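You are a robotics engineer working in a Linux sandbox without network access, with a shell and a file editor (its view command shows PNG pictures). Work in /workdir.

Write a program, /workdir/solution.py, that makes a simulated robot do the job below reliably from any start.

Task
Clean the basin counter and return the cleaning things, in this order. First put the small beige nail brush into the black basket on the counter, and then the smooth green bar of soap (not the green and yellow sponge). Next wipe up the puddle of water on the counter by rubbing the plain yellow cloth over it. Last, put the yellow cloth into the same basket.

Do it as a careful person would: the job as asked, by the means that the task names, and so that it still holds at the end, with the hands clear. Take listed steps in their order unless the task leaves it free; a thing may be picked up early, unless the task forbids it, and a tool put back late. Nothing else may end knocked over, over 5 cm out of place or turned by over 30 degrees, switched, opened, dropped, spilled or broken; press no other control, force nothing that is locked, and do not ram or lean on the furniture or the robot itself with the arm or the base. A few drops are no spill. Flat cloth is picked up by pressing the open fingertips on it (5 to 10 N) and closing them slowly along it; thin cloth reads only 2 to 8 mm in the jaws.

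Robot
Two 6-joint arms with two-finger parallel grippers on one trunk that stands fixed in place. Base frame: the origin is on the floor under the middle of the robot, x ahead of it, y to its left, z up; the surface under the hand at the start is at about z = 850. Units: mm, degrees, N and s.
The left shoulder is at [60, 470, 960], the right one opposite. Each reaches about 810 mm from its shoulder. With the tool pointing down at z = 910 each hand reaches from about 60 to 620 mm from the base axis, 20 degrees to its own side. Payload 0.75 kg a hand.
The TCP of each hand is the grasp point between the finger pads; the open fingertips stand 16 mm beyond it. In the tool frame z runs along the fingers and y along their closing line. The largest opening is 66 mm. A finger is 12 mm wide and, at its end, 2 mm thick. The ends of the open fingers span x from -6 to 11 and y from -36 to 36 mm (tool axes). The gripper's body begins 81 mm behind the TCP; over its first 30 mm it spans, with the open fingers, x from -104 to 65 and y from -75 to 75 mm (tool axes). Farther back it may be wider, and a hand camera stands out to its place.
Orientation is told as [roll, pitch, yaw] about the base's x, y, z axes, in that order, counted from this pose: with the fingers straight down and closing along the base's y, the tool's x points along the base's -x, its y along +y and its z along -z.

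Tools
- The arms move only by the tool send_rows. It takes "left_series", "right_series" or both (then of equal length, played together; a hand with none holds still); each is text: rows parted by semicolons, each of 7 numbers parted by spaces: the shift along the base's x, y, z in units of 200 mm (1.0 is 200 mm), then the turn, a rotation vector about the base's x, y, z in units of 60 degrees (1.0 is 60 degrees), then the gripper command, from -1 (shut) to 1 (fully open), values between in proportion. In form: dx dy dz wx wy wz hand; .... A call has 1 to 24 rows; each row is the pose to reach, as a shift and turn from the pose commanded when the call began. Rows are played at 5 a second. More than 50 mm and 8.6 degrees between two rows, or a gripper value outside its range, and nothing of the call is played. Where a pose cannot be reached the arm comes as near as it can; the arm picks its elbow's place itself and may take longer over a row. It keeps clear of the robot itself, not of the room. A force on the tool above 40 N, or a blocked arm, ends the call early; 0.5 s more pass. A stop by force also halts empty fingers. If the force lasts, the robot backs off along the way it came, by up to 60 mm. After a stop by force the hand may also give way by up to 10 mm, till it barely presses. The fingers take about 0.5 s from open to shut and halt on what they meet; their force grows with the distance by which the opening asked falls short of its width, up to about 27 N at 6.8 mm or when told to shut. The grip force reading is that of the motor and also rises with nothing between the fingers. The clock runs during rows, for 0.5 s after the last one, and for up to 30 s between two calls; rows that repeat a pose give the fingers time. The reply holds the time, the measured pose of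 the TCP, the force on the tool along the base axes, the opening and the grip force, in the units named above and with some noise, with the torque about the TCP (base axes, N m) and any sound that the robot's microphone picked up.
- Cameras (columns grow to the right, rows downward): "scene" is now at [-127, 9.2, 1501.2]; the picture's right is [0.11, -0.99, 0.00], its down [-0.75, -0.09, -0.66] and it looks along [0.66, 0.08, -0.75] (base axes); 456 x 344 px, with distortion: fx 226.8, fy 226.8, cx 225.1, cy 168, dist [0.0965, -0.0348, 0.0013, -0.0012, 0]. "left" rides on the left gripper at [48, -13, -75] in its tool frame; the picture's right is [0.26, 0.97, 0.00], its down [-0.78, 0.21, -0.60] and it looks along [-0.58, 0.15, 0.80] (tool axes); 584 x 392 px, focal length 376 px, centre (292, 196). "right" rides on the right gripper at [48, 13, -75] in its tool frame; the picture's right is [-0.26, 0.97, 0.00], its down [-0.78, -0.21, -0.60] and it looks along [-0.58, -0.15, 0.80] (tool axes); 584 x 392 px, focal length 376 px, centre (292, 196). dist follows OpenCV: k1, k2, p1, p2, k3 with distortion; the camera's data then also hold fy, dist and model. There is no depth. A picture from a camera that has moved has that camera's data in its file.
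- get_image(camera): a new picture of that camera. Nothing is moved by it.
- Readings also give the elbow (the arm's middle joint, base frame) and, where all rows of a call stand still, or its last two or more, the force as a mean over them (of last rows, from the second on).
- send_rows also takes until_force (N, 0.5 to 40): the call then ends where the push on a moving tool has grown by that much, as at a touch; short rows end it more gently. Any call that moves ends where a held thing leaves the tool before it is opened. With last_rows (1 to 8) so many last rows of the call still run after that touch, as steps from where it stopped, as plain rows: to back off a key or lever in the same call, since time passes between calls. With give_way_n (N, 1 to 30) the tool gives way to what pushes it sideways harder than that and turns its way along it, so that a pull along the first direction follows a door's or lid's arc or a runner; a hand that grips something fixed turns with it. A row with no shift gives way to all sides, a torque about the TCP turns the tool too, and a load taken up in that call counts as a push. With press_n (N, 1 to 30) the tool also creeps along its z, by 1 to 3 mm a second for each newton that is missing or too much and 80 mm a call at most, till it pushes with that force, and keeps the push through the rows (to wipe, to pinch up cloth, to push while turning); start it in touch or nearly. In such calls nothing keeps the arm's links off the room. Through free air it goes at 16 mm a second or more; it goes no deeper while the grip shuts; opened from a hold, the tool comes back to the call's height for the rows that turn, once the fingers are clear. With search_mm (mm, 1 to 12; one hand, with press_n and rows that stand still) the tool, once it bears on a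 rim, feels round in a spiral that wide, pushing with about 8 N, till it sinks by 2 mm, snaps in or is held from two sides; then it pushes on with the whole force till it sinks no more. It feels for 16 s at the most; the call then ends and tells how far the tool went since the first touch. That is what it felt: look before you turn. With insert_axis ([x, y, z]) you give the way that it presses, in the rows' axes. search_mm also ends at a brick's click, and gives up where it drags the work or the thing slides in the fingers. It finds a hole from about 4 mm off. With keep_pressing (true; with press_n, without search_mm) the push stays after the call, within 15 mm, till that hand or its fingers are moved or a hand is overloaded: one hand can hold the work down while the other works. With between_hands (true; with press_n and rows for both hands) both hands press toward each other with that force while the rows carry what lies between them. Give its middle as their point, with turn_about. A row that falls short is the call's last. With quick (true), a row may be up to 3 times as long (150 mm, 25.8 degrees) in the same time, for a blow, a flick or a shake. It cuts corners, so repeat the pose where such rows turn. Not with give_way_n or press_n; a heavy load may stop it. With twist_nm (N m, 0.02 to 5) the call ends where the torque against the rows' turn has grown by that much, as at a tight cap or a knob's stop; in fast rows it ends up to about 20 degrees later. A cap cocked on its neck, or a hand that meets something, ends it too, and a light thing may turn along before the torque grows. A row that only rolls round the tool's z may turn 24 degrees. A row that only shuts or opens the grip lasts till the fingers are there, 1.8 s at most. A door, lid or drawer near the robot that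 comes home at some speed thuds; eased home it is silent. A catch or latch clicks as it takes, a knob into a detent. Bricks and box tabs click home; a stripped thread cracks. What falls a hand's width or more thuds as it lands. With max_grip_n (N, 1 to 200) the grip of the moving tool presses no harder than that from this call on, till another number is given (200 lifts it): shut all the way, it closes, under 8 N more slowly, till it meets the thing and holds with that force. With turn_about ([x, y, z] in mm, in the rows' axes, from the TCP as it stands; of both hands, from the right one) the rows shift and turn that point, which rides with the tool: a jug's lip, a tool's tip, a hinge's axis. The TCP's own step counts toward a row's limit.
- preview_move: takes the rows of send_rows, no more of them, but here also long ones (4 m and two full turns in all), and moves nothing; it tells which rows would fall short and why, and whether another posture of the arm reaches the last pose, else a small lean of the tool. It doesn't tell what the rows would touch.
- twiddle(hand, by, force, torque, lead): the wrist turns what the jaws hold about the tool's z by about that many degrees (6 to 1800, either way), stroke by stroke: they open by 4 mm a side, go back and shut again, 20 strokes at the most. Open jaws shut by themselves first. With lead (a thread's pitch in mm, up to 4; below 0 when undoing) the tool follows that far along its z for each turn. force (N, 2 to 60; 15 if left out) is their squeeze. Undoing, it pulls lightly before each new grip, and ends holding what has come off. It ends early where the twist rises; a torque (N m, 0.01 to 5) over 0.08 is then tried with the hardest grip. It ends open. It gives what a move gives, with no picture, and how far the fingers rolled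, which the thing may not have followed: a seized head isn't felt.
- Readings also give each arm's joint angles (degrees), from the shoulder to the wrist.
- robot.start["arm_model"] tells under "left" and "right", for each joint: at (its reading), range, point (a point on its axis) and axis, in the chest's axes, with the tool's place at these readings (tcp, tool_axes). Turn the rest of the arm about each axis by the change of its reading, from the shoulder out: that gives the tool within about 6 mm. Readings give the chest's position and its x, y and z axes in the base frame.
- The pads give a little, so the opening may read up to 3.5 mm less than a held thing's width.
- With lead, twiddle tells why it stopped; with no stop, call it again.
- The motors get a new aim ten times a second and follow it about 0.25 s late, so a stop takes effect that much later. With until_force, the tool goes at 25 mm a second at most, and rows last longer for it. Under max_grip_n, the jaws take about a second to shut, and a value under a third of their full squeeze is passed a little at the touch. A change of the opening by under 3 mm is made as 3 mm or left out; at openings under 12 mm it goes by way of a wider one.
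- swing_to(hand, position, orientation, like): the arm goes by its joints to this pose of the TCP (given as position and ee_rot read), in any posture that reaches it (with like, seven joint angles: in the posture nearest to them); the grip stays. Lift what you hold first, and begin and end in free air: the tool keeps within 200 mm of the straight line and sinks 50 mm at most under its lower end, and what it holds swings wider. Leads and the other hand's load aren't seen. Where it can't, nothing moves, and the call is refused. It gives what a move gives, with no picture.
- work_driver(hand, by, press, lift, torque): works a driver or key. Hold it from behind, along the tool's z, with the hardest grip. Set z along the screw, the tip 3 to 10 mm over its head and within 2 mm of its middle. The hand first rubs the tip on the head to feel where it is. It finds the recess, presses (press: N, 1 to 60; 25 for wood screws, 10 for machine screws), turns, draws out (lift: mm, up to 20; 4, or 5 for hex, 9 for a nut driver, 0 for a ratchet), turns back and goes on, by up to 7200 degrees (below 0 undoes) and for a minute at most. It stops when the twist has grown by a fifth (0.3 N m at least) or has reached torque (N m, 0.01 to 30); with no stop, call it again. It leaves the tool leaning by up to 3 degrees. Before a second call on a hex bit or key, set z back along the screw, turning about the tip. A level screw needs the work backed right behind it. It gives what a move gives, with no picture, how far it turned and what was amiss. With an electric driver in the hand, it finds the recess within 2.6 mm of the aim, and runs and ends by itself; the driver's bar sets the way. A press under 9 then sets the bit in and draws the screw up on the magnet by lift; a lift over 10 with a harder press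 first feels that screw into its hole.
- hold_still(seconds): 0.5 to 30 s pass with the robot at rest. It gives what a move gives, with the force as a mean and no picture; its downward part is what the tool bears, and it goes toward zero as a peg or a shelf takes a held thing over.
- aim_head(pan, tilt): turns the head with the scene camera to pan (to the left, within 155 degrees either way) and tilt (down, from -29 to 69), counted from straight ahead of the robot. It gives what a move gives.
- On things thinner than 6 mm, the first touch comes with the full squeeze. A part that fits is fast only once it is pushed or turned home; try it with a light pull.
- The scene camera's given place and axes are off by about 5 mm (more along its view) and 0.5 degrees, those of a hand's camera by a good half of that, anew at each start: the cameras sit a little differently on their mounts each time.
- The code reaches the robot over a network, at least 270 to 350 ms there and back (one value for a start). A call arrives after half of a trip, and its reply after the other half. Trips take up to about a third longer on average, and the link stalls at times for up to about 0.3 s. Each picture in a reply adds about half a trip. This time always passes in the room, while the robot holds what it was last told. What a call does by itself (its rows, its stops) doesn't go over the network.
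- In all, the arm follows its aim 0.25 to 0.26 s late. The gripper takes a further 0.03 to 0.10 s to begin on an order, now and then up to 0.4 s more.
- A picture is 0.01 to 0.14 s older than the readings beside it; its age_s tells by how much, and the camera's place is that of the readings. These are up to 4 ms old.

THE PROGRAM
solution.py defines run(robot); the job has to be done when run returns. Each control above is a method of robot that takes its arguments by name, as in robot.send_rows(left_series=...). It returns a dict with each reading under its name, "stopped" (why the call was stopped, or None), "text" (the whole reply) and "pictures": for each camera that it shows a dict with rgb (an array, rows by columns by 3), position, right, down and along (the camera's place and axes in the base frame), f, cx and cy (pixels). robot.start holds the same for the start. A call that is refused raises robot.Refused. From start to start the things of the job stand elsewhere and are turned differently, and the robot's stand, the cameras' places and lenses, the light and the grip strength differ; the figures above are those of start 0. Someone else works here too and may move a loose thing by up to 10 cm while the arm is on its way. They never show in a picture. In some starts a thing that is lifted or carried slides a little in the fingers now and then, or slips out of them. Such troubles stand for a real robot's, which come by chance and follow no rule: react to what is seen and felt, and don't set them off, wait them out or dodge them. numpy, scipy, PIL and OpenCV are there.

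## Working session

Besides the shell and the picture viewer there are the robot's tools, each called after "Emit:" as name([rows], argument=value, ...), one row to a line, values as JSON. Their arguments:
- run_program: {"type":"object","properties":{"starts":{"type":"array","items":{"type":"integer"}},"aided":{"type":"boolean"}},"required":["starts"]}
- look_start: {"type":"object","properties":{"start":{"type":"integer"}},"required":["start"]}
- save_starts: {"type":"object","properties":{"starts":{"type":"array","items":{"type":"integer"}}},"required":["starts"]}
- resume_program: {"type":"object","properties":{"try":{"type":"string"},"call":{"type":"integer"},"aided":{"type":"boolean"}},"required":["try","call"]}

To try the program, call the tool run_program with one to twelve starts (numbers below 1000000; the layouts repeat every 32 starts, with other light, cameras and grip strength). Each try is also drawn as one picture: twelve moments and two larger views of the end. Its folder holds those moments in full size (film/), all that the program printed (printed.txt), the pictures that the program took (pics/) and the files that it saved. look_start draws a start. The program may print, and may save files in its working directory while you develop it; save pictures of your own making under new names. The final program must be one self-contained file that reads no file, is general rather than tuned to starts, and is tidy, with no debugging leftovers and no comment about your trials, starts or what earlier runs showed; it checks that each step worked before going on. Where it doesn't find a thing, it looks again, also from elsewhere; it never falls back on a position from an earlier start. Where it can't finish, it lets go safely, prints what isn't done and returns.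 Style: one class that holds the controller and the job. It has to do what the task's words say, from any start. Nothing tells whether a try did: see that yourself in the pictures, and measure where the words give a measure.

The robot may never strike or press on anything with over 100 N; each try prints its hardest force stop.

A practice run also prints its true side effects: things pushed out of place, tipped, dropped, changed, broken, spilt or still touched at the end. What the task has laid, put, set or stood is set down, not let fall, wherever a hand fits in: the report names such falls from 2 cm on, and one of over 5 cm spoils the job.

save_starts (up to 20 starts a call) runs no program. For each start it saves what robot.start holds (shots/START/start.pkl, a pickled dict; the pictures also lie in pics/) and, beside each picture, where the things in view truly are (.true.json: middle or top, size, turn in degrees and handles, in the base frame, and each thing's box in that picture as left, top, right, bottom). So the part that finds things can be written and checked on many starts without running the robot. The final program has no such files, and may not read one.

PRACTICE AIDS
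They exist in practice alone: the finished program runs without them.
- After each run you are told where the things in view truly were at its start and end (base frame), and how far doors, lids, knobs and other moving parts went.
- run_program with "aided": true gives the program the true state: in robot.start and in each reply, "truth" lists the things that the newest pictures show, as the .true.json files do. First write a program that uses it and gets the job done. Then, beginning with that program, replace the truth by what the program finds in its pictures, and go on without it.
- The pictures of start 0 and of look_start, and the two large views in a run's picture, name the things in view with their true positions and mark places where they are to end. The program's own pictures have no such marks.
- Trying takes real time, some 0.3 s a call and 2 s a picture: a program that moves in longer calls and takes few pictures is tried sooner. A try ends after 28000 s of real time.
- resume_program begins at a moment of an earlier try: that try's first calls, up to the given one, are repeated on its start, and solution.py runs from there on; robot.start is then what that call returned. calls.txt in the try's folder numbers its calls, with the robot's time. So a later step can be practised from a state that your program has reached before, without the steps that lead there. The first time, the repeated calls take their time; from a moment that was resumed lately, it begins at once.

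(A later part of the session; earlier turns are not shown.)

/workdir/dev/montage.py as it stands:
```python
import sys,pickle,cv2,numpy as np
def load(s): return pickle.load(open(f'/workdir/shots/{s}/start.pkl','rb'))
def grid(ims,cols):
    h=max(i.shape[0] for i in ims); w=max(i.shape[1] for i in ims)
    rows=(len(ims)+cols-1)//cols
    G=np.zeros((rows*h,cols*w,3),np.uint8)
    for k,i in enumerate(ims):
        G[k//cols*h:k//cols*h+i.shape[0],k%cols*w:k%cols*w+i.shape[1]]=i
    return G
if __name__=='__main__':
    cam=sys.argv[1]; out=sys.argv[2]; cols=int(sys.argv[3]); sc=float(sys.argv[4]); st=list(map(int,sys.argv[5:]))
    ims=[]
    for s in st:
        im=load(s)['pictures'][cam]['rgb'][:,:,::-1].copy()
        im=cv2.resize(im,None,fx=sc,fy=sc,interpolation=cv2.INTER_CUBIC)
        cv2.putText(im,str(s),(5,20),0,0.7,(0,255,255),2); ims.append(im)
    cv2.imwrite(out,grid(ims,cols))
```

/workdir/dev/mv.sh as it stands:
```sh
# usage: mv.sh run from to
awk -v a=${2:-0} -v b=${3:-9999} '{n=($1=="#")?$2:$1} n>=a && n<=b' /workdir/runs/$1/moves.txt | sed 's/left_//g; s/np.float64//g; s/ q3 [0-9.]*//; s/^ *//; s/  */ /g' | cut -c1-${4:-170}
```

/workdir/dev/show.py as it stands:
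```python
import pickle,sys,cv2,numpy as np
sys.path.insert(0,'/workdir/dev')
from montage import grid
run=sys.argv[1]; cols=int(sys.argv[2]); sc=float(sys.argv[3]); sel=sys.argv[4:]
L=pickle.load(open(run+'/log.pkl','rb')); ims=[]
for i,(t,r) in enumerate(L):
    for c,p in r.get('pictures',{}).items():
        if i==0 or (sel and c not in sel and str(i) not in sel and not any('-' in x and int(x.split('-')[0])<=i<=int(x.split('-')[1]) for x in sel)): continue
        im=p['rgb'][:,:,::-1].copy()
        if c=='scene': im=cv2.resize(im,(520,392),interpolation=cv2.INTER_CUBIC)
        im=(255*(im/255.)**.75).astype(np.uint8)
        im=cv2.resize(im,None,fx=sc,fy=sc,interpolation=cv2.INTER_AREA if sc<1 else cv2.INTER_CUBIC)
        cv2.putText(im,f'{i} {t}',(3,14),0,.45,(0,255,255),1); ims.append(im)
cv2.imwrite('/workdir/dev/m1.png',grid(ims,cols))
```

Emit:
run_program(starts=[33,34,35,36,37,38], aided=true)

```text
start 33: the program ran to its end; ended at 546 s after 249 calls; force stops 0; side effects: nail brush was dropped, not set down; nail brush was let fall 15 cm into its place; picture: runs/021_start33/film.png
truly, at the start (base frame, mm): nail brush middle [335.0, 462.0, 867.0], turned 151.0 degrees; cleaning basket top [418.0, 663.0, 854.0], turned 177.0 degrees; bar of soap middle [584.0, 293.0, 865.0], turned -134.0 degrees; yellow duster middle [367.0, 318.0, 865.0], its own corners [[311.0, 311.0, 851.0], [378.0, 320.0, 851.0], [495.0, 297.0, 852.0], [342.0, 418.0, 852.0]], 42% lying open; cleaning basket middle [418.0, 663.0, 923.0], turned 177.0 degrees; sponge middle [530.0, 420.0, 866.0]
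truly, at the end (base frame, mm): nail brush middle [361.0, 662.0, 871.0], turned -91.0 degrees; cleaning basket top [412.0, 662.0, 854.0], turned 177.0 degrees; bar of soap middle [434.0, 660.0, 869.0], turned -95.0 degrees; yellow duster middle [420.0, 647.0, 889.0], its own corners [[372.0, 657.0, 890.0], [442.0, 646.0, 883.0], [450.0, 629.0, 884.0], [406.0, 691.0, 874.0]], 19% lying open; cleaning basket middle [412.0, 662.0, 923.0], turned 177.0 degrees; checked cloth middle [545.0, 642.0, 871.0], its own corners [[470.0, 549.0, 867.0], [495.0, 754.0, 855.0], [530.0, 734.0, 859.0], [494.0, 539.0, 904.0]], 43% lying open; sponge middle [530.0, 420.0, 866.0]
truly, parts that move: glass spray trigger turns from 0 (shut) to 20 (open) degrees: -0 at the start, -0 to -0 on the way, -0 at the end; top left drawer slides from 0 (shut) to 420 (open) mm: 0 at the start, 0 to 0 on the way, 0 at the end; fan switch turns from 8 (shut) to -8 (open) degrees: 8 at the start, 8 to 8 on the way, 8 at the end; mirror light switch turns from 8 (shut) to -8 (open) degrees: -8 at the start, -8 to -8 on the way, -8 at the end; room light switch turns from 8 (shut) to -8 (open) degrees: -8 at the start, -8 to -8 on the way, -8 at the end; basin tap turns from 0 (shut) to 90 (open) degrees: 0 at the start, 0 to 0 on the way, 0 at the end; left cupboard door turns from 0 (shut) to 100 (open) degrees: 0 at the start, 0 to 0 on the way, 0 at the end
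test drop brush 1.0
Mishap: test drop.
test drop cloth 0.0
Mishap: test drop.
All done.

start 34: the program ran to its end; ended at 477 s after 210 calls; force stops 0; side effects: none; picture: runs/021_start34/film.png
truly, at the start (base frame, mm): nail brush middle [397.0, 395.0, 867.0], turned -96.0 degrees; cleaning basket top [396.0, 630.0, 854.0], turned -168.0 degrees; bar of soap middle [526.0, 235.0, 865.0], turned -90.0 degrees; yellow duster middle [367.0, 267.0, 865.0], its own corners [[311.0, 262.0, 851.0], [378.0, 271.0, 851.0], [495.0, 247.0, 852.0], [341.0, 362.0, 851.0]], 41% lying open; cleaning basket middle [396.0, 630.0, 923.0], turned -168.0 degrees; sponge middle [530.0, 370.0, 866.0]
truly, at the end (base frame, mm): nail brush middle [313.0, 603.0, 871.0], turned -74.0 degrees; cleaning basket top [396.0, 631.0, 854.0], turned -168.0 degrees; bar of soap middle [415.0, 613.0, 869.0], turned 102.0 degrees; yellow duster middle [401.0, 625.0, 880.0], its own corners [[342.0, 545.0, 855.0], [407.0, 644.0, 884.0], [447.0, 633.0, 856.0], [367.0, 671.0, 855.0]], 23% lying open; cleaning basket middle [396.0, 631.0, 923.0], turned -168.0 degrees; checked cloth middle [530.0, 646.0, 871.0], its own corners [[481.0, 536.0, 867.0], [451.0, 741.0, 855.0], [490.0, 731.0, 858.0], [508.0, 534.0, 905.0]], 44% lying open; sponge middle [530.0, 370.0, 866.0]
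truly, parts that move: glass spray trigger turns from 0 (shut) to 20 (open) degrees: -0 at the start, -0 to -0 on the way, -0 at the end; top left drawer slides from 0 (shut) to 420 (open) mm: 0 at the start, 0 to 0 on the way, 0 at the end; fan switch turns from 8 (shut) to -8 (open) degrees: 8 at the start, 8 to 8 on the way, 8 at the end; mirror light switch turns from 8 (shut) to -8 (open) degrees: -8 at the start, -8 to -8 on the way, -8 at the end; room light switch turns from 8 (shut) to -8 (open) degrees: -8 at the start, -8 to -8 on the way, -8 at the end; left cupboard door turns from 0 (shut) to 100 (open) degrees: 0 at the start, 0 to 0 on the way, 0 at the end
test drop brush 0.3
Mishap: test drop.
test drop cloth 1.0
Mishap: test drop.
All done.

start 35: the program ran to its end; ended at 548 s after 245 calls; force stops 0; side effects: none; picture: runs/021_start35/film.png
truly, at the start (base frame, mm): nail brush middle [277.0, 393.0, 867.0], turned 67.0 degrees; bar of soap middle [620.0, 258.0, 865.0], turned 105.0 degrees; yellow duster middle [417.0, 268.0, 865.0], its own corners [[361.0, 261.0, 851.0], [428.0, 270.0, 851.0], [545.0, 247.0, 852.0], [392.0, 368.0, 852.0]], 42% lying open; cleaning basket middle [498.0, 652.0, 923.0], turned 169.0 degrees; sponge middle [580.0, 370.0, 866.0]
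truly, at the end (base frame, mm): nail brush middle [464.0, 690.0, 871.0], turned -97.0 degrees; cleaning basket top [498.0, 652.0, 854.0], turned 169.0 degrees; bar of soap middle [516.0, 643.0, 869.0], turned -106.0 degrees; yellow duster middle [509.0, 651.0, 888.0], its own corners [[475.0, 625.0, 855.0], [516.0, 663.0, 886.0], [548.0, 672.0, 874.0], [469.0, 688.0, 889.0]], 24% lying open; cleaning basket middle [498.0, 652.0, 923.0], turned 169.0 degrees; checked cloth middle [627.0, 613.0, 871.0], its own corners [[539.0, 532.0, 867.0], [593.0, 732.0, 855.0], [624.0, 706.0, 858.0], [562.0, 518.0, 905.0]], 44% lying open; sponge middle [592.0, 364.0, 866.0]
truly, parts that move: top left drawer slides from 0 (shut) to 420 (open) mm: 0 at the start, 0 to 0 on the way, 0 at the end; glass spray trigger turns from 0 (shut) to 20 (open) degrees: -0 at the start, -0 to -0 on the way, -0 at the end; fan switch turns from 8 (shut) to -8 (open) degrees: 8 at the start, 8 to 8 on the way, 8 at the end; mirror light switch turns from 8 (shut) to -8 (open) degrees: -8 at the start, -8 to -8 on the way, -8 at the end; room light switch turns from 8 (shut) to -8 (open) degrees: -8 at the start, -8 to -8 on the way, -8 at the end; washer water valve turns from 0 (shut) to 90 (open) degrees: -0 at the start, -0 to -0 on the way, -0 at the end; left cupboard door turns from 0 (shut) to 100 (open) degrees: 0 at the start, 0 to 0 on the way, 0 at the end
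test drop brush 0.3
Mishap: test drop.
test drop cloth 1.0
Mishap: test drop.
All done.

start 36: the program ran to its end; ended at 472 s after 219 calls; force stops 0; side effects: none; picture: runs/021_start36/film.png
truly, at the start (base frame, mm): nail brush middle [348.0, 441.0, 867.0], turned 139.0 degrees; bar of soap middle [661.0, 302.0, 865.0], turned -59.0 degrees; yellow duster middle [467.0, 318.0, 865.0], its own corners [[411.0, 311.0, 851.0], [478.0, 320.0, 851.0], [595.0, 297.0, 852.0], [442.0, 418.0, 852.0]], 42% lying open; cleaning basket middle [485.0, 740.0, 923.0], turned -160.0 degrees
truly, at the end (base frame, mm): nail brush middle [439.0, 714.0, 871.0], turned -69.0 degrees; bar of soap middle [504.0, 744.0, 869.0], turned 106.0 degrees; yellow duster middle [489.0, 749.0, 895.0], its own corners [[506.0, 675.0, 855.0], [483.0, 758.0, 882.0], [501.0, 813.0, 855.0], [426.0, 702.0, 893.0]], 20% lying open; cleaning basket middle [485.0, 740.0, 923.0], turned -160.0 degrees; checked cloth middle [616.0, 773.0, 871.0], its own corners [[582.0, 658.0, 867.0], [525.0, 857.0, 855.0], [565.0, 849.0, 858.0], [609.0, 659.0, 904.0]], 44% lying open
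truly, parts that move: top left drawer slides from 0 (shut) to 420 (open) mm: 0 at the start, 0 to 0 on the way, 0 at the end; fan switch turns from 8 (shut) to -8 (open) degrees: 8 at the start, 8 to 8 on the way, 8 at the end; mirror light switch turns from 8 (shut) to -8 (open) degrees: -8 at the start, -8 to -8 on the way, -8 at the end; room light switch turns from 8 (shut) to -8 (open) degrees: -8 at the start, -8 to -8 on the way, -8 at the end; left cupboard door turns from 0 (shut) to 100 (open) degrees: 0 at the start, 0 to 0 on the way, 0 at the end
test drop brush 0.55
Mishap: test drop.
test drop cloth 0.0
Mishap: test drop.
All done.

start 37: the program ran to its end; ended at 747 s after 337 calls; force stops 0; side effects: nail brush was dropped, not set down; nail brush was let fall 16 cm into its place; picture: runs/021_start37/film.png
truly, at the start (base frame, mm): nail brush middle [369.0, 449.0, 867.0], turned 102.0 degrees; cleaning basket top [470.0, 763.0, 854.0], turned 177.0 degrees; bar of soap middle [701.0, 291.0, 865.0], turned -43.0 degrees; yellow duster middle [467.0, 318.0, 865.0], its own corners [[411.0, 311.0, 851.0], [478.0, 320.0, 851.0], [595.0, 297.0, 852.0], [442.0, 418.0, 852.0]], 42% lying open; cleaning basket middle [470.0, 763.0, 923.0], turned 177.0 degrees
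truly, at the end (base frame, mm): nail brush middle [418.0, 753.0, 872.0], turned -93.0 degrees; cleaning basket top [469.0, 763.0, 854.0], turned 177.0 degrees; bar of soap middle [488.0, 787.0, 869.0], turned 86.0 degrees; yellow duster middle [484.0, 758.0, 889.0], its own corners [[417.0, 738.0, 891.0], [490.0, 766.0, 890.0], [478.0, 747.0, 856.0], [474.0, 791.0, 882.0]], 18% lying open; cleaning basket middle [469.0, 763.0, 923.0], turned 177.0 degrees; checked cloth middle [603.0, 743.0, 871.0], its own corners [[528.0, 650.0, 868.0], [552.0, 855.0, 855.0], [587.0, 835.0, 858.0], [552.0, 640.0, 904.0]], 44% lying open
truly, parts that move: top left drawer slides from 0 (shut) to 420 (open) mm: 0 at the start, 0 to 0 on the way, 0 at the end; fan switch turns from 8 (shut) to -8 (open) degrees: 8 at the start, 8 to 8 on the way, 8 at the end; mirror light switch turns from 8 (shut) to -8 (open) degrees: -8 at the start, -8 to -8 on the way, -8 at the end; room light switch turns from 8 (shut) to -8 (open) degrees: -8 at the start, -8 to -8 on the way, -8 at the end; basin tap turns from 0 (shut) to 90 (open) degrees: 0 at the start, 0 to 0 on the way, 0 at the end; left cupboard door turns from 0 (shut) to 100 (open) degrees: 0 at the start, 0 to 0 on the way, 0 at the end
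test drop brush 1.0
Mishap: test drop.
Mishap: the brush does not come to lie where it can be grasped.
Mishap: the brush does not come to lie where it can be grasped.
test drop cloth 0.55
Mishap: test drop.
All done.

start 38: the program ran to its end; ended at 441 s after 197 calls; force stops 0; side effects: none; picture: runs/021_start38/film.png
truly, at the start (base frame, mm): nail brush middle [308.0, 444.0, 867.0], turned -119.0 degrees; cleaning basket top [416.0, 690.0, 854.0], turned -167.0 degrees; bar of soap middle [545.0, 275.0, 865.0], turned -167.0 degrees; yellow duster middle [367.0, 268.0, 865.0], its own corners [[311.0, 261.0, 851.0], [378.0, 270.0, 851.0], [495.0, 247.0, 852.0], [342.0, 368.0, 852.0]], 42% lying open; cleaning basket middle [416.0, 690.0, 923.0], turned -167.0 degrees; sponge middle [530.0, 370.0, 866.0]
truly, at the end (base frame, mm): nail brush middle [363.0, 666.0, 872.0], turned -77.0 degrees; yellow duster middle [430.0, 691.0, 888.0], its own corners [[409.0, 655.0, 877.0], [462.0, 686.0, 875.0], [404.0, 714.0, 873.0], [351.0, 701.0, 889.0]], 23% lying open; cleaning basket middle [416.0, 690.0, 923.0], turned -167.0 degrees; checked cloth middle [550.0, 707.0, 871.0], its own corners [[502.0, 597.0, 867.0], [470.0, 802.0, 855.0], [511.0, 787.0, 859.0], [529.0, 594.0, 904.0]], 44% lying open
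truly, parts that move: glass spray trigger turns from 0 (shut) to 20 (open) degrees: -0 at the start, -0 to -0 on the way, -0 at the end; top left drawer slides from 0 (shut) to 420 (open) mm: 0 at the start, 0 to 0 on the way, 0 at the end; fan switch turns from 8 (shut) to -8 (open) degrees: 8 at the start, 8 to 8 on the way, 8 at the end; mirror light switch turns from 8 (shut) to -8 (open) degrees: -8 at the start, -8 to -8 on the way, -8 at the end; room light switch turns from 8 (shut) to -8 (open) degrees: -8 at the start, -8 to -8 on the way, -8 at the end; left cupboard door turns from 0 (shut) to 100 (open) degrees: 0 at the start, 0 to 0 on the way, 0 at the end
test drop brush 0.3
Mishap: test drop.
test drop cloth 0.0
Mishap: test drop.
All done.
```

```bash
cd /workdir; grep -n "#" runs/021_start33/moves.txt | grep -v "ease\|rub " | cut -c1-190 | sed 's/np.float64//g' | head -50; echo; grep -n "#" runs/021_start37/moves.txt | grep -v "ease\|rub " | cut -c1-190 | sed 's/np.float64//g' | head -70
```

```text
12:   # 21 calibration 335 0.2 [-0.03, 0.23, -1.05, 2.75, -3.72, 0.13, -0.0, -0.01, 0.1, 0.59, 0.11, 0.0, 1.99, -1.08, -3.11, 0.45, -0.17, -0.25, -0.35] [ 2.  -1.4 -2.5] [[8.0, 6.0], [0.0, 4
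14:   # 24 basket [(491, (0.98), [435.4, 653.8, 850.0, -3.9]), (153, (0.48), [439.4, 652.7, 850.0, 53.6]), (219, (0.72), [401.4, 693.1, 850.0, 85.7]), (491, np.
16:   # 28 measure brush (array([350.9, 454.9, 850. , -29.9]), 0) 1.0 233
17:   # 28 chosen [355.9 452.9 873.2] [  8.  20. -30.] room [22.] reach 490.0 cost 8.4
24:   # 33 measure again [351.1 454.3 850.  -29.3] 1.0 495
38:   # 41 chosen [375.6 657.8 885. ] [ 0. 10. -4.] room [38.] reach 510.0 cost -7.5
39:   # 41 TEST DROP brush 1.0
43:   # 44 MISHAP RuntimeError('test drop')
50:   # 56 measure brush (array([368.5, 671.2, 854. ,  55. ]), 0) 0.44 450
51:   # 56 chosen [367.8 671.9 876.9] [12.  0. 48.] room [17.] reach 488.0 cost 9.9
63:   # 66 measure brush (array([368.1, 672. , 854. ,  56.2]), 0) 0.47 459
64:   # 66 chosen [367.4 672.9 877. ] [12. -5. 56.] room [14.] reach 474.0 cost 6.8
73:   # 72 measure again [348.3 667.2 854.   24.1] 0.19 869
77:   # 76 measure brush (array([369. , 672. , 854. ,  55.4]), 0) 0.47 457
78:   # 76 chosen [368.3 672.7 876.9] [12.  0. 48.] room [16.] reach 489.0 cost 9.9
87:   # 82 measure again [380.2 640.6 854.   89.1] 0.19 1101
91:   # 86 measure brush (array([368. , 671.9, 854. ,  56.9]), 0) 0.47 451
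92:   # 86 chosen [367.4 672.8 877. ] [12. -5. 57.] room [14.] reach 475.0 cost 6.8
104:   # 96 measure brush (array([367.8, 672. , 854. ,  56.7]), 0) 0.44 495
105:   # 96 chosen [367.2 672.9 877. ] [12. -5. 57.] room [14.] reach 474.0 cost 6.8
114:   # 102 measure again [352.5 662.9 854.   55.6] 0.32 649
127:   # 110 chosen [383.9 633.2 880.4] [ 0.  0. 86.] room [24.] reach 464.0 cost -11.0
130:   # 113 basket change 0 3386
149:   # 126 basket [(565, (0.99), [434.8, 654.7, 850.0, -3.6]), (565, (0.99), [434.8, 654.7, 850.0, 176.4]), (283, (0.58), [400.7, 693.9, 850.0, 85.7]), (188, 
150:   # 127 within rim 1.0
152:   # 130 measure soap (array([598.7, 282. , 850. ,  46.1]), 0) 1.0 231
153:   # 130 chosen [598.3 281.7 867.7] [  0. -10.  46.] room [173.] reach 579.0 cost 3.3
164:   # 137 measure again [598.9 282.3 850.   44.7] 1.0 471
178:   # 145 chosen [454.8 653.4 877.6] [-10. -10.  86.] room [26.] reach 449.0 cost 3.5
181:   # 148 basket change 0 3371
201:   # 161 basket [(557, (0.97), [428.7, 653.7, 850.0, -3.8]), (557, (0.97), [428.7, 653.7, 850.0, 176.2]), (298, (0.6), [394.7, 693.0, 850.0, 85.5]), (200, n
202:   # 162 within rim 1.0
208:   # 172 chosen [388.  325.1 870. ] [  0.   0. -15.] room [119.] reach 403.0 cost 5.0
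217:   # 178 cloth under 0.976038961038961
233:   # 188 cloth in hand 2.6 0.7080909090909091 296 125
265:   # 208 water 0 1.0
266:   # 208 chosen [428.7 653.7 909. ] [ 0.  0. -4.] room [40.] reach 574.0 cost 0.2
268:   # 209 TEST DROP cloth 0.0
272:   # 212 MISHAP RuntimeError('test drop')
275:   # 216 chosen [374.5 338.6 870. ] [0. 0. 0.] room [109.] reach 388.0 cost 6.4
284:   # 222 cloth under 0.956038961038961
302:   # 233 cloth in hand 4.8 0.5860843373493976 297 126
303:   # 233 chosen [428.7 653.7 909. ] [ 0.  0. -4.] room [40.] reach 574.0 cost 0.2
306:   # 236 basket change 0 3422
324:   # 248 basket [(529, (0.99), [428.7, 653.6, 850.0, -3.8]), (529, (0.99), [428.7, 653.6, 850.0, 176.2]), (259, (0.6), [394.8, 692.6, 850.0, 85.4]), (529, n
325:   # 249 within rim 1.0

12:   # 21 calibration 456 0.12 [0.0, 0.03, -0.17, -2.37, -1.1, -1.7, -0.0, 0.01, 0.03, 0.18, -0.04, 0.0, 1.79, 0.76, 0.01, 0.09, 0.08, 0.11, 0.92] [ 1.   1.2 -0. ] [[-5.0, 3.0], [-5.0, 4.0]
14:   # 24 basket [(532, (0.94), [469.4, 770.6, 850.0, -2.0]), (266, (0.73), [433.7, 808.7, 850.0, 87.8]), (215, (0.44), [461.2, 811.9, 850.0, 29.7]), (532, np.
16:   # 28 measure brush (array([373.5, 455.5, 850. , -77. ]), 0) 1.0 288
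17:   # 28 chosen [373.5 455.5 872.8] [  0.   0. -77.] room [119.] reach 359.0 cost 2.4
26:   # 34 measure again [372.9 455.7 850.  -76.4] 1.0 493
40:   # 42 chosen [419.  760.4 876.8] [ 0.  0. 88.] room [22.] reach 545.0 cost -12.1
41:   # 42 TEST DROP brush 1.0
46:   # 46 MISHAP RuntimeError('test drop')
54:   # 59 measure brush (array([370.2, 764.3, 854. ,  75.2]), 270) 0.82 238
55:   # 59 chosen [375.4 769.4 880.9] [24. -5. 75.] room [11.] reach 581.0 cost 29.3
65:   # 68 measure brush (array([369.8, 765.3, 854. ,  75.8]), 270) 0.76 240
66:   # 68 chosen [375.  770.5 880.9] [24. -5. 76.] room [11.] reach 582.0 cost 29.9
71:   # 72 measure again [353.4 759.4 854.   70.5] 0.42 534
75:   # 76 measure brush (array([369.9, 764.3, 854. ,  75.8]), 270) 0.75 246
76:   # 76 chosen [375.  769.5 880.9] [24. -5. 76.] room [11.] reach 582.0 cost 29.7
81:   # 80 measure again [352.9 758.9 854.   69.3] 0.43 506
85:   # 84 measure brush (array([369.7, 765.2, 854. ,  76. ]), 270) 0.74 238
86:   # 84 chosen [374.8 770.4 880.9] [24. -5. 76.] room [10.] reach 582.0 cost 29.9
94:   # 92 measure brush (array([370.2, 766.1, 854. ,  75.8]), 270) 0.75 240
95:   # 92 chosen [375.4 771.3 880.9] [24. -5. 76.] room [11.] reach 583.0 cost 30.1
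105:   # 101 MISHAP RuntimeError('the brush does not come to lie where it can be grasped')
111:   # 112 measure brush (array([353.7, 769.7, 854. ,  74.8]), 90) 0.83 231
112:   # 112 chosen [362.7 780.2 882.4] [32.  0. 61.] room [4.] reach 589.0 cost 71.7
120:   # 120 measure brush (array([351.3, 761.9, 854. ,  74. ]), 90) 0.83 242
121:   # 120 chosen [352.3 760.1 905.6] [ -6. -25. 180.] room [12.] reach 578.0 cost 61.7
136:   # 133 measure brush (array([379.9, 771.4, 854. ,  74.3]), 90) 0.56 256
137:   # 133 chosen [384.4 776.4 880.1] [ 20. -10.  81.] room [14.] reach 569.0 cost 24.1
144:   # 138 measure again [383.3 765.2 854.   92.1] 0.31 485
148:   # 142 measure brush (array([372. , 763.3, 886.9,  72.8]), 90) 0.64 264
149:   # 142 chosen [377.5 768.6 913.8] [24. -5. 80.] room [15.] reach 583.0 cost 33.5
154:   # 146 measure again [374.2 745.7 886.9  70.1] 0.43 367
158:   # 150 measure brush (array([380.3, 771.9, 854. ,  74.2]), 90) 0.58 265
159:   # 150 chosen [384.8 776.9 880.1] [ 20. -10.  81.] room [14.] reach 569.0 cost 24.1
166:   # 155 measure again [384.  764.9 854.   92.6] 0.3 525
170:   # 159 MISHAP RuntimeError('the brush does not come to lie where it can be grasped')
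176:   # 170 measure brush (array([379.3, 770.5, 854. ,  74.8]), 90) 0.57 259
177:   # 170 chosen [382.7 768.9 880.9] [24. -5. 75.] room [16.] reach 586.0 cost 30.1
182:   # 174 measure again [369.1 771.4 854.   72.9] 0.47 500
186:   # 178 measure brush (array([396.6, 767. , 854. ,  74.1]), 270) 0.66 256
187:   # 178 chosen [397.1 766.8 875.5] [12.  0. 74.] room [17.] reach 572.0 cost 6.6
194:   # 183 measure again [387.9 765.1 854.   72.2] 0.44 539
210:   # 192 chosen [419.  760.4 875.5] [ 0.  0. 88.] room [22.] reach 545.0 cost -12.3
213:   # 195 basket change 0 2464
236:   # 210 basket [(554, (0.93), [468.0, 770.6, 850.0, -1.9]), (299, (0.74), [432.4, 808.8, 850.0, 87.6]), (183, (0.36), [457.2, 770.3, 850.0, 12.4]), (554, n
237:   # 211 within rim 1.0
239:   # 214 measure soap (array([707.5, 301.2, 850. , -42.9]), 0) 1.0 218
240:   # 214 chosen [704.4 303.4 871.5] [  4. -30. -43.] room [200.] reach 578.0 cost 11.7
251:   # 221 measure again [706.3 301.7 850.  -43.2] 1.0 419
263:   # 228 chosen [488.8 794.  882.1] [  0. -20.  88.] room [20.] reach 543.0 cost 0.9
267:   # 232 basket change 54 2477
288:   # 246 basket [(557, (0.94), [467.9, 770.6, 850.0, -2.0]), (288, (0.83), [432.3, 808.8, 850.0, 87.8]), (557, (0.94), [467.9, 770.6, 850.0, -2.0]), (557, n
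289:   # 247 within rim 1.0
295:   # 257 chosen [481.5 339.6 870. ] [0. 0. 0.] room [200.] reach 478.0 cost 3.8
304:   # 263 cloth under 0.972987012987013
320:   # 273 cloth in hand 3.0 0.8085151515151515 285 125
354:   # 294 water 0 1.0
355:   # 294 chosen [467.9 770.6 907.3] [ 10. -10.  -2.] room [22.] reach 558.0 cost 5.2
357:   # 295 TEST DROP cloth 0.55
361:   # 298 MISHAP RuntimeError('test drop')
364:   # 302 chosen [409.4 544.2 870. ] [0. 0. 0.] room [20.] reach 402.0 cost 5.2
373:   # 308 cloth under 0.8744805194805195
391:   # 319 cloth in hand 6.1 0.4544848484848485 285 125
392:   # 319 chosen [467.9 770.6 907.3] [ 10. -10.  -2.] room [22.] reach 558.0 cost 5.2
397:   # 324 basket change 0 2479
415:   # 336 basket [(164, (0.33), [458.0, 790.7, 850.0, 15.2]), (143, (0.29), [454.8, 789.3, 850.0, 21.8]), (232, (0.71), [432.6, 808.8, 850.0, 87.4]), (502, n
416:   # 337 within rim 1.0
```

```bash
cd /workdir; python dev/show.py runs/021_start33 3 0.9 50-127; cp dev/m1.png dev/m2.png; python dev/show.py runs/021_start37 4 0.7 55-211; sh dev/mv.sh 021_start33 102 126 150
```

```text
# 102 measure again [352.5 662.9 854. 55.6] 0.32 649
103 set_jaws<straddle l 205.2 [355.7, 666.2, 926.1] [17.0, -2.8, 55.9] F [-4.6, -1.6, 1.5] w 52.9 0.1 
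104 go<ease l 207.6 [337.3, 659.3, 906.8] [17.4, -1.6, 55.5] F [15.1, 5.1, -1.8] w 52.9 0.0 
# 104 ease [ 1.1 -1.1 -28.9] lag 0.0 push -0.8
105 go<ease l 209.5 [336.3, 663.0, 898.0] [16.5, -3.2, 55.7] F [12.2, 4.5, -0.3] w 52.9 0.1 
# 105 ease [ -0.9 -0.1 -19.9] lag 2.0 push 0.4
106 go<ease l 211.4 [334.7, 664.2, 893.0] [16.2, -3.7, 55.6] F [6.5, 0.2, 3.3] w 52.9 0.3 
# 106 ease [ -0.7 0.9 -14.8] lag 7.8 push 4.0
107 go<ease l 213.6 [332.2, 665.6, 881.0] [16.3, -3.2, 55.4] F [-2.9, -2.4, 4.4] w 52.9 0.1 
# 107 ease [ 0.3 1.3 -2.4] lag 10.2 push 4.4
108 set_jaws<pick l 215.9 [332.5, 665.9, 880.8] [16.2, -3.2, 55.3] F [-3.9, -3.0, 3.9] w 36.3 33.0 
109 go<back_out l 219.2 [354.0, 636.6, 1037.5] [18.0, -2.1, 57.1] F [0.3, 2.2, -9.0] w 36.3 32.8 
110 go<back_out l 220.9 [353.7, 635.2, 1051.3] [16.5, -3.7, 56.8] F [0.1, 1.7, -9.4] w 36.3 32.1 
# 110 chosen [383.9 633.2 880.4] [ 0. 0. 86.] room [24.] reach 464.0 cost -11.0
111 go<set_in_basket l 225.0 [364.2, 632.0, 1055.9] [4.7, -1.6, 85.9] F [-6.0, -4.1, -5.1] w 36.3 32.6 
112 go<set_in_basket l 226.7 [365.4, 634.3, 1053.1] [4.2, -0.6, 86.3] F [-7.3, -5.0, -3.6] w 36.3 32.5 
# 113 basket change 0 3386
114 go<set_in_basket l 230.4 [367.0, 634.8, 945.9] [4.4, -0.2, 85.1] F [-0.8, -0.6, 3.5] w 36.3 32.4 
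115 go<ease l 232.3 [365.2, 633.8, 936.3] [4.8, 0.1, 85.1] F [2.1, 1.0, 5.0] w 36.3 33.0 
# 115 ease [ -0.2 -0.3 -57.3] lag 1.3 push 5.0
116 go<ease l 234.2 [363.8, 633.2, 924.9] [5.0, 0.3, 84.8] F [1.0, 0.0, 5.9] w 36.3 32.4 
# 116 ease [ 0.3 1. -45.8] lag 0.8 push 5.9
117 go<ease l 236.1 [365.3, 633.6, 914.6] [5.0, 0.3, 84.7] F [2.0, 0.7, 6.2] w 36.3 32.4 
# 117 ease [ -0.3 -0.5 -35.4] lag 1.5 push 6.2
118 go<ease l 238.1 [364.2, 633.7, 903.4] [5.0, -0.2, 84.8] F [2.2, 0.8, 6.9] w 36.3 32.6 
# 118 ease [ -0.5 0.6 -24.2] lag 1.2 push 6.9
119 go<ease l 239.9 [364.8, 632.2, 891.6] [5.0, 0.3, 84.8] F [0.3, -0.4, 5.3] w 36.3 32.2 
# 119 ease [ 0.7 -0.2 -12.4] lag 0.4 push 5.3
120 go<ease l 242.1 [365.8, 633.0, 881.0] [4.6, 0.0, 84.5] F [2.1, 0.3, 10.3] w 36.3 31.0 
# 120 ease [-0.3 -1.1 -1.8] lag 2.2 push 10.3
121 set_jaws<set_in_basket l 244.4 [365.3, 632.9, 879.2] [4.8, 0.2, 84.5] F [-0.1, -1.2, 4.2] w 53.3 0.0 
122 go<back_out l 247.7 [365.1, 635.5, 1034.0] [7.1, 1.0, 85.7] F [-0.2, 2.2, -8.3] w 53.3 0.0 
123 go<back_out l 249.4 [367.2, 635.4, 1049.7] [4.9, -0.5, 85.7] F [0.7, 1.4, -8.5] w 53.3 0.0 
124 set_jaws<set_in_basket l 251.5 [367.0, 634.9, 1051.7] [4.5, -0.6, 85.7] F [7.0, 3.9, -0.6] w 65.9 0.0 
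125 go<look_into_basket l 255.0 [304.3, 554.2, 1192.2] [1.6, 4.8, 28.1] F [0.8, 1.1, -8.8] w 65.9 0.1 
# 126 basket [(565, (0.99), [434.8, 654.7, 850.0, -3.6]), (565, (0.99), [434.8, 654.7, 850.0, 176.4]), (283, (0.58), [400.7, 693.9, 850.0, 85.7]), (18
```

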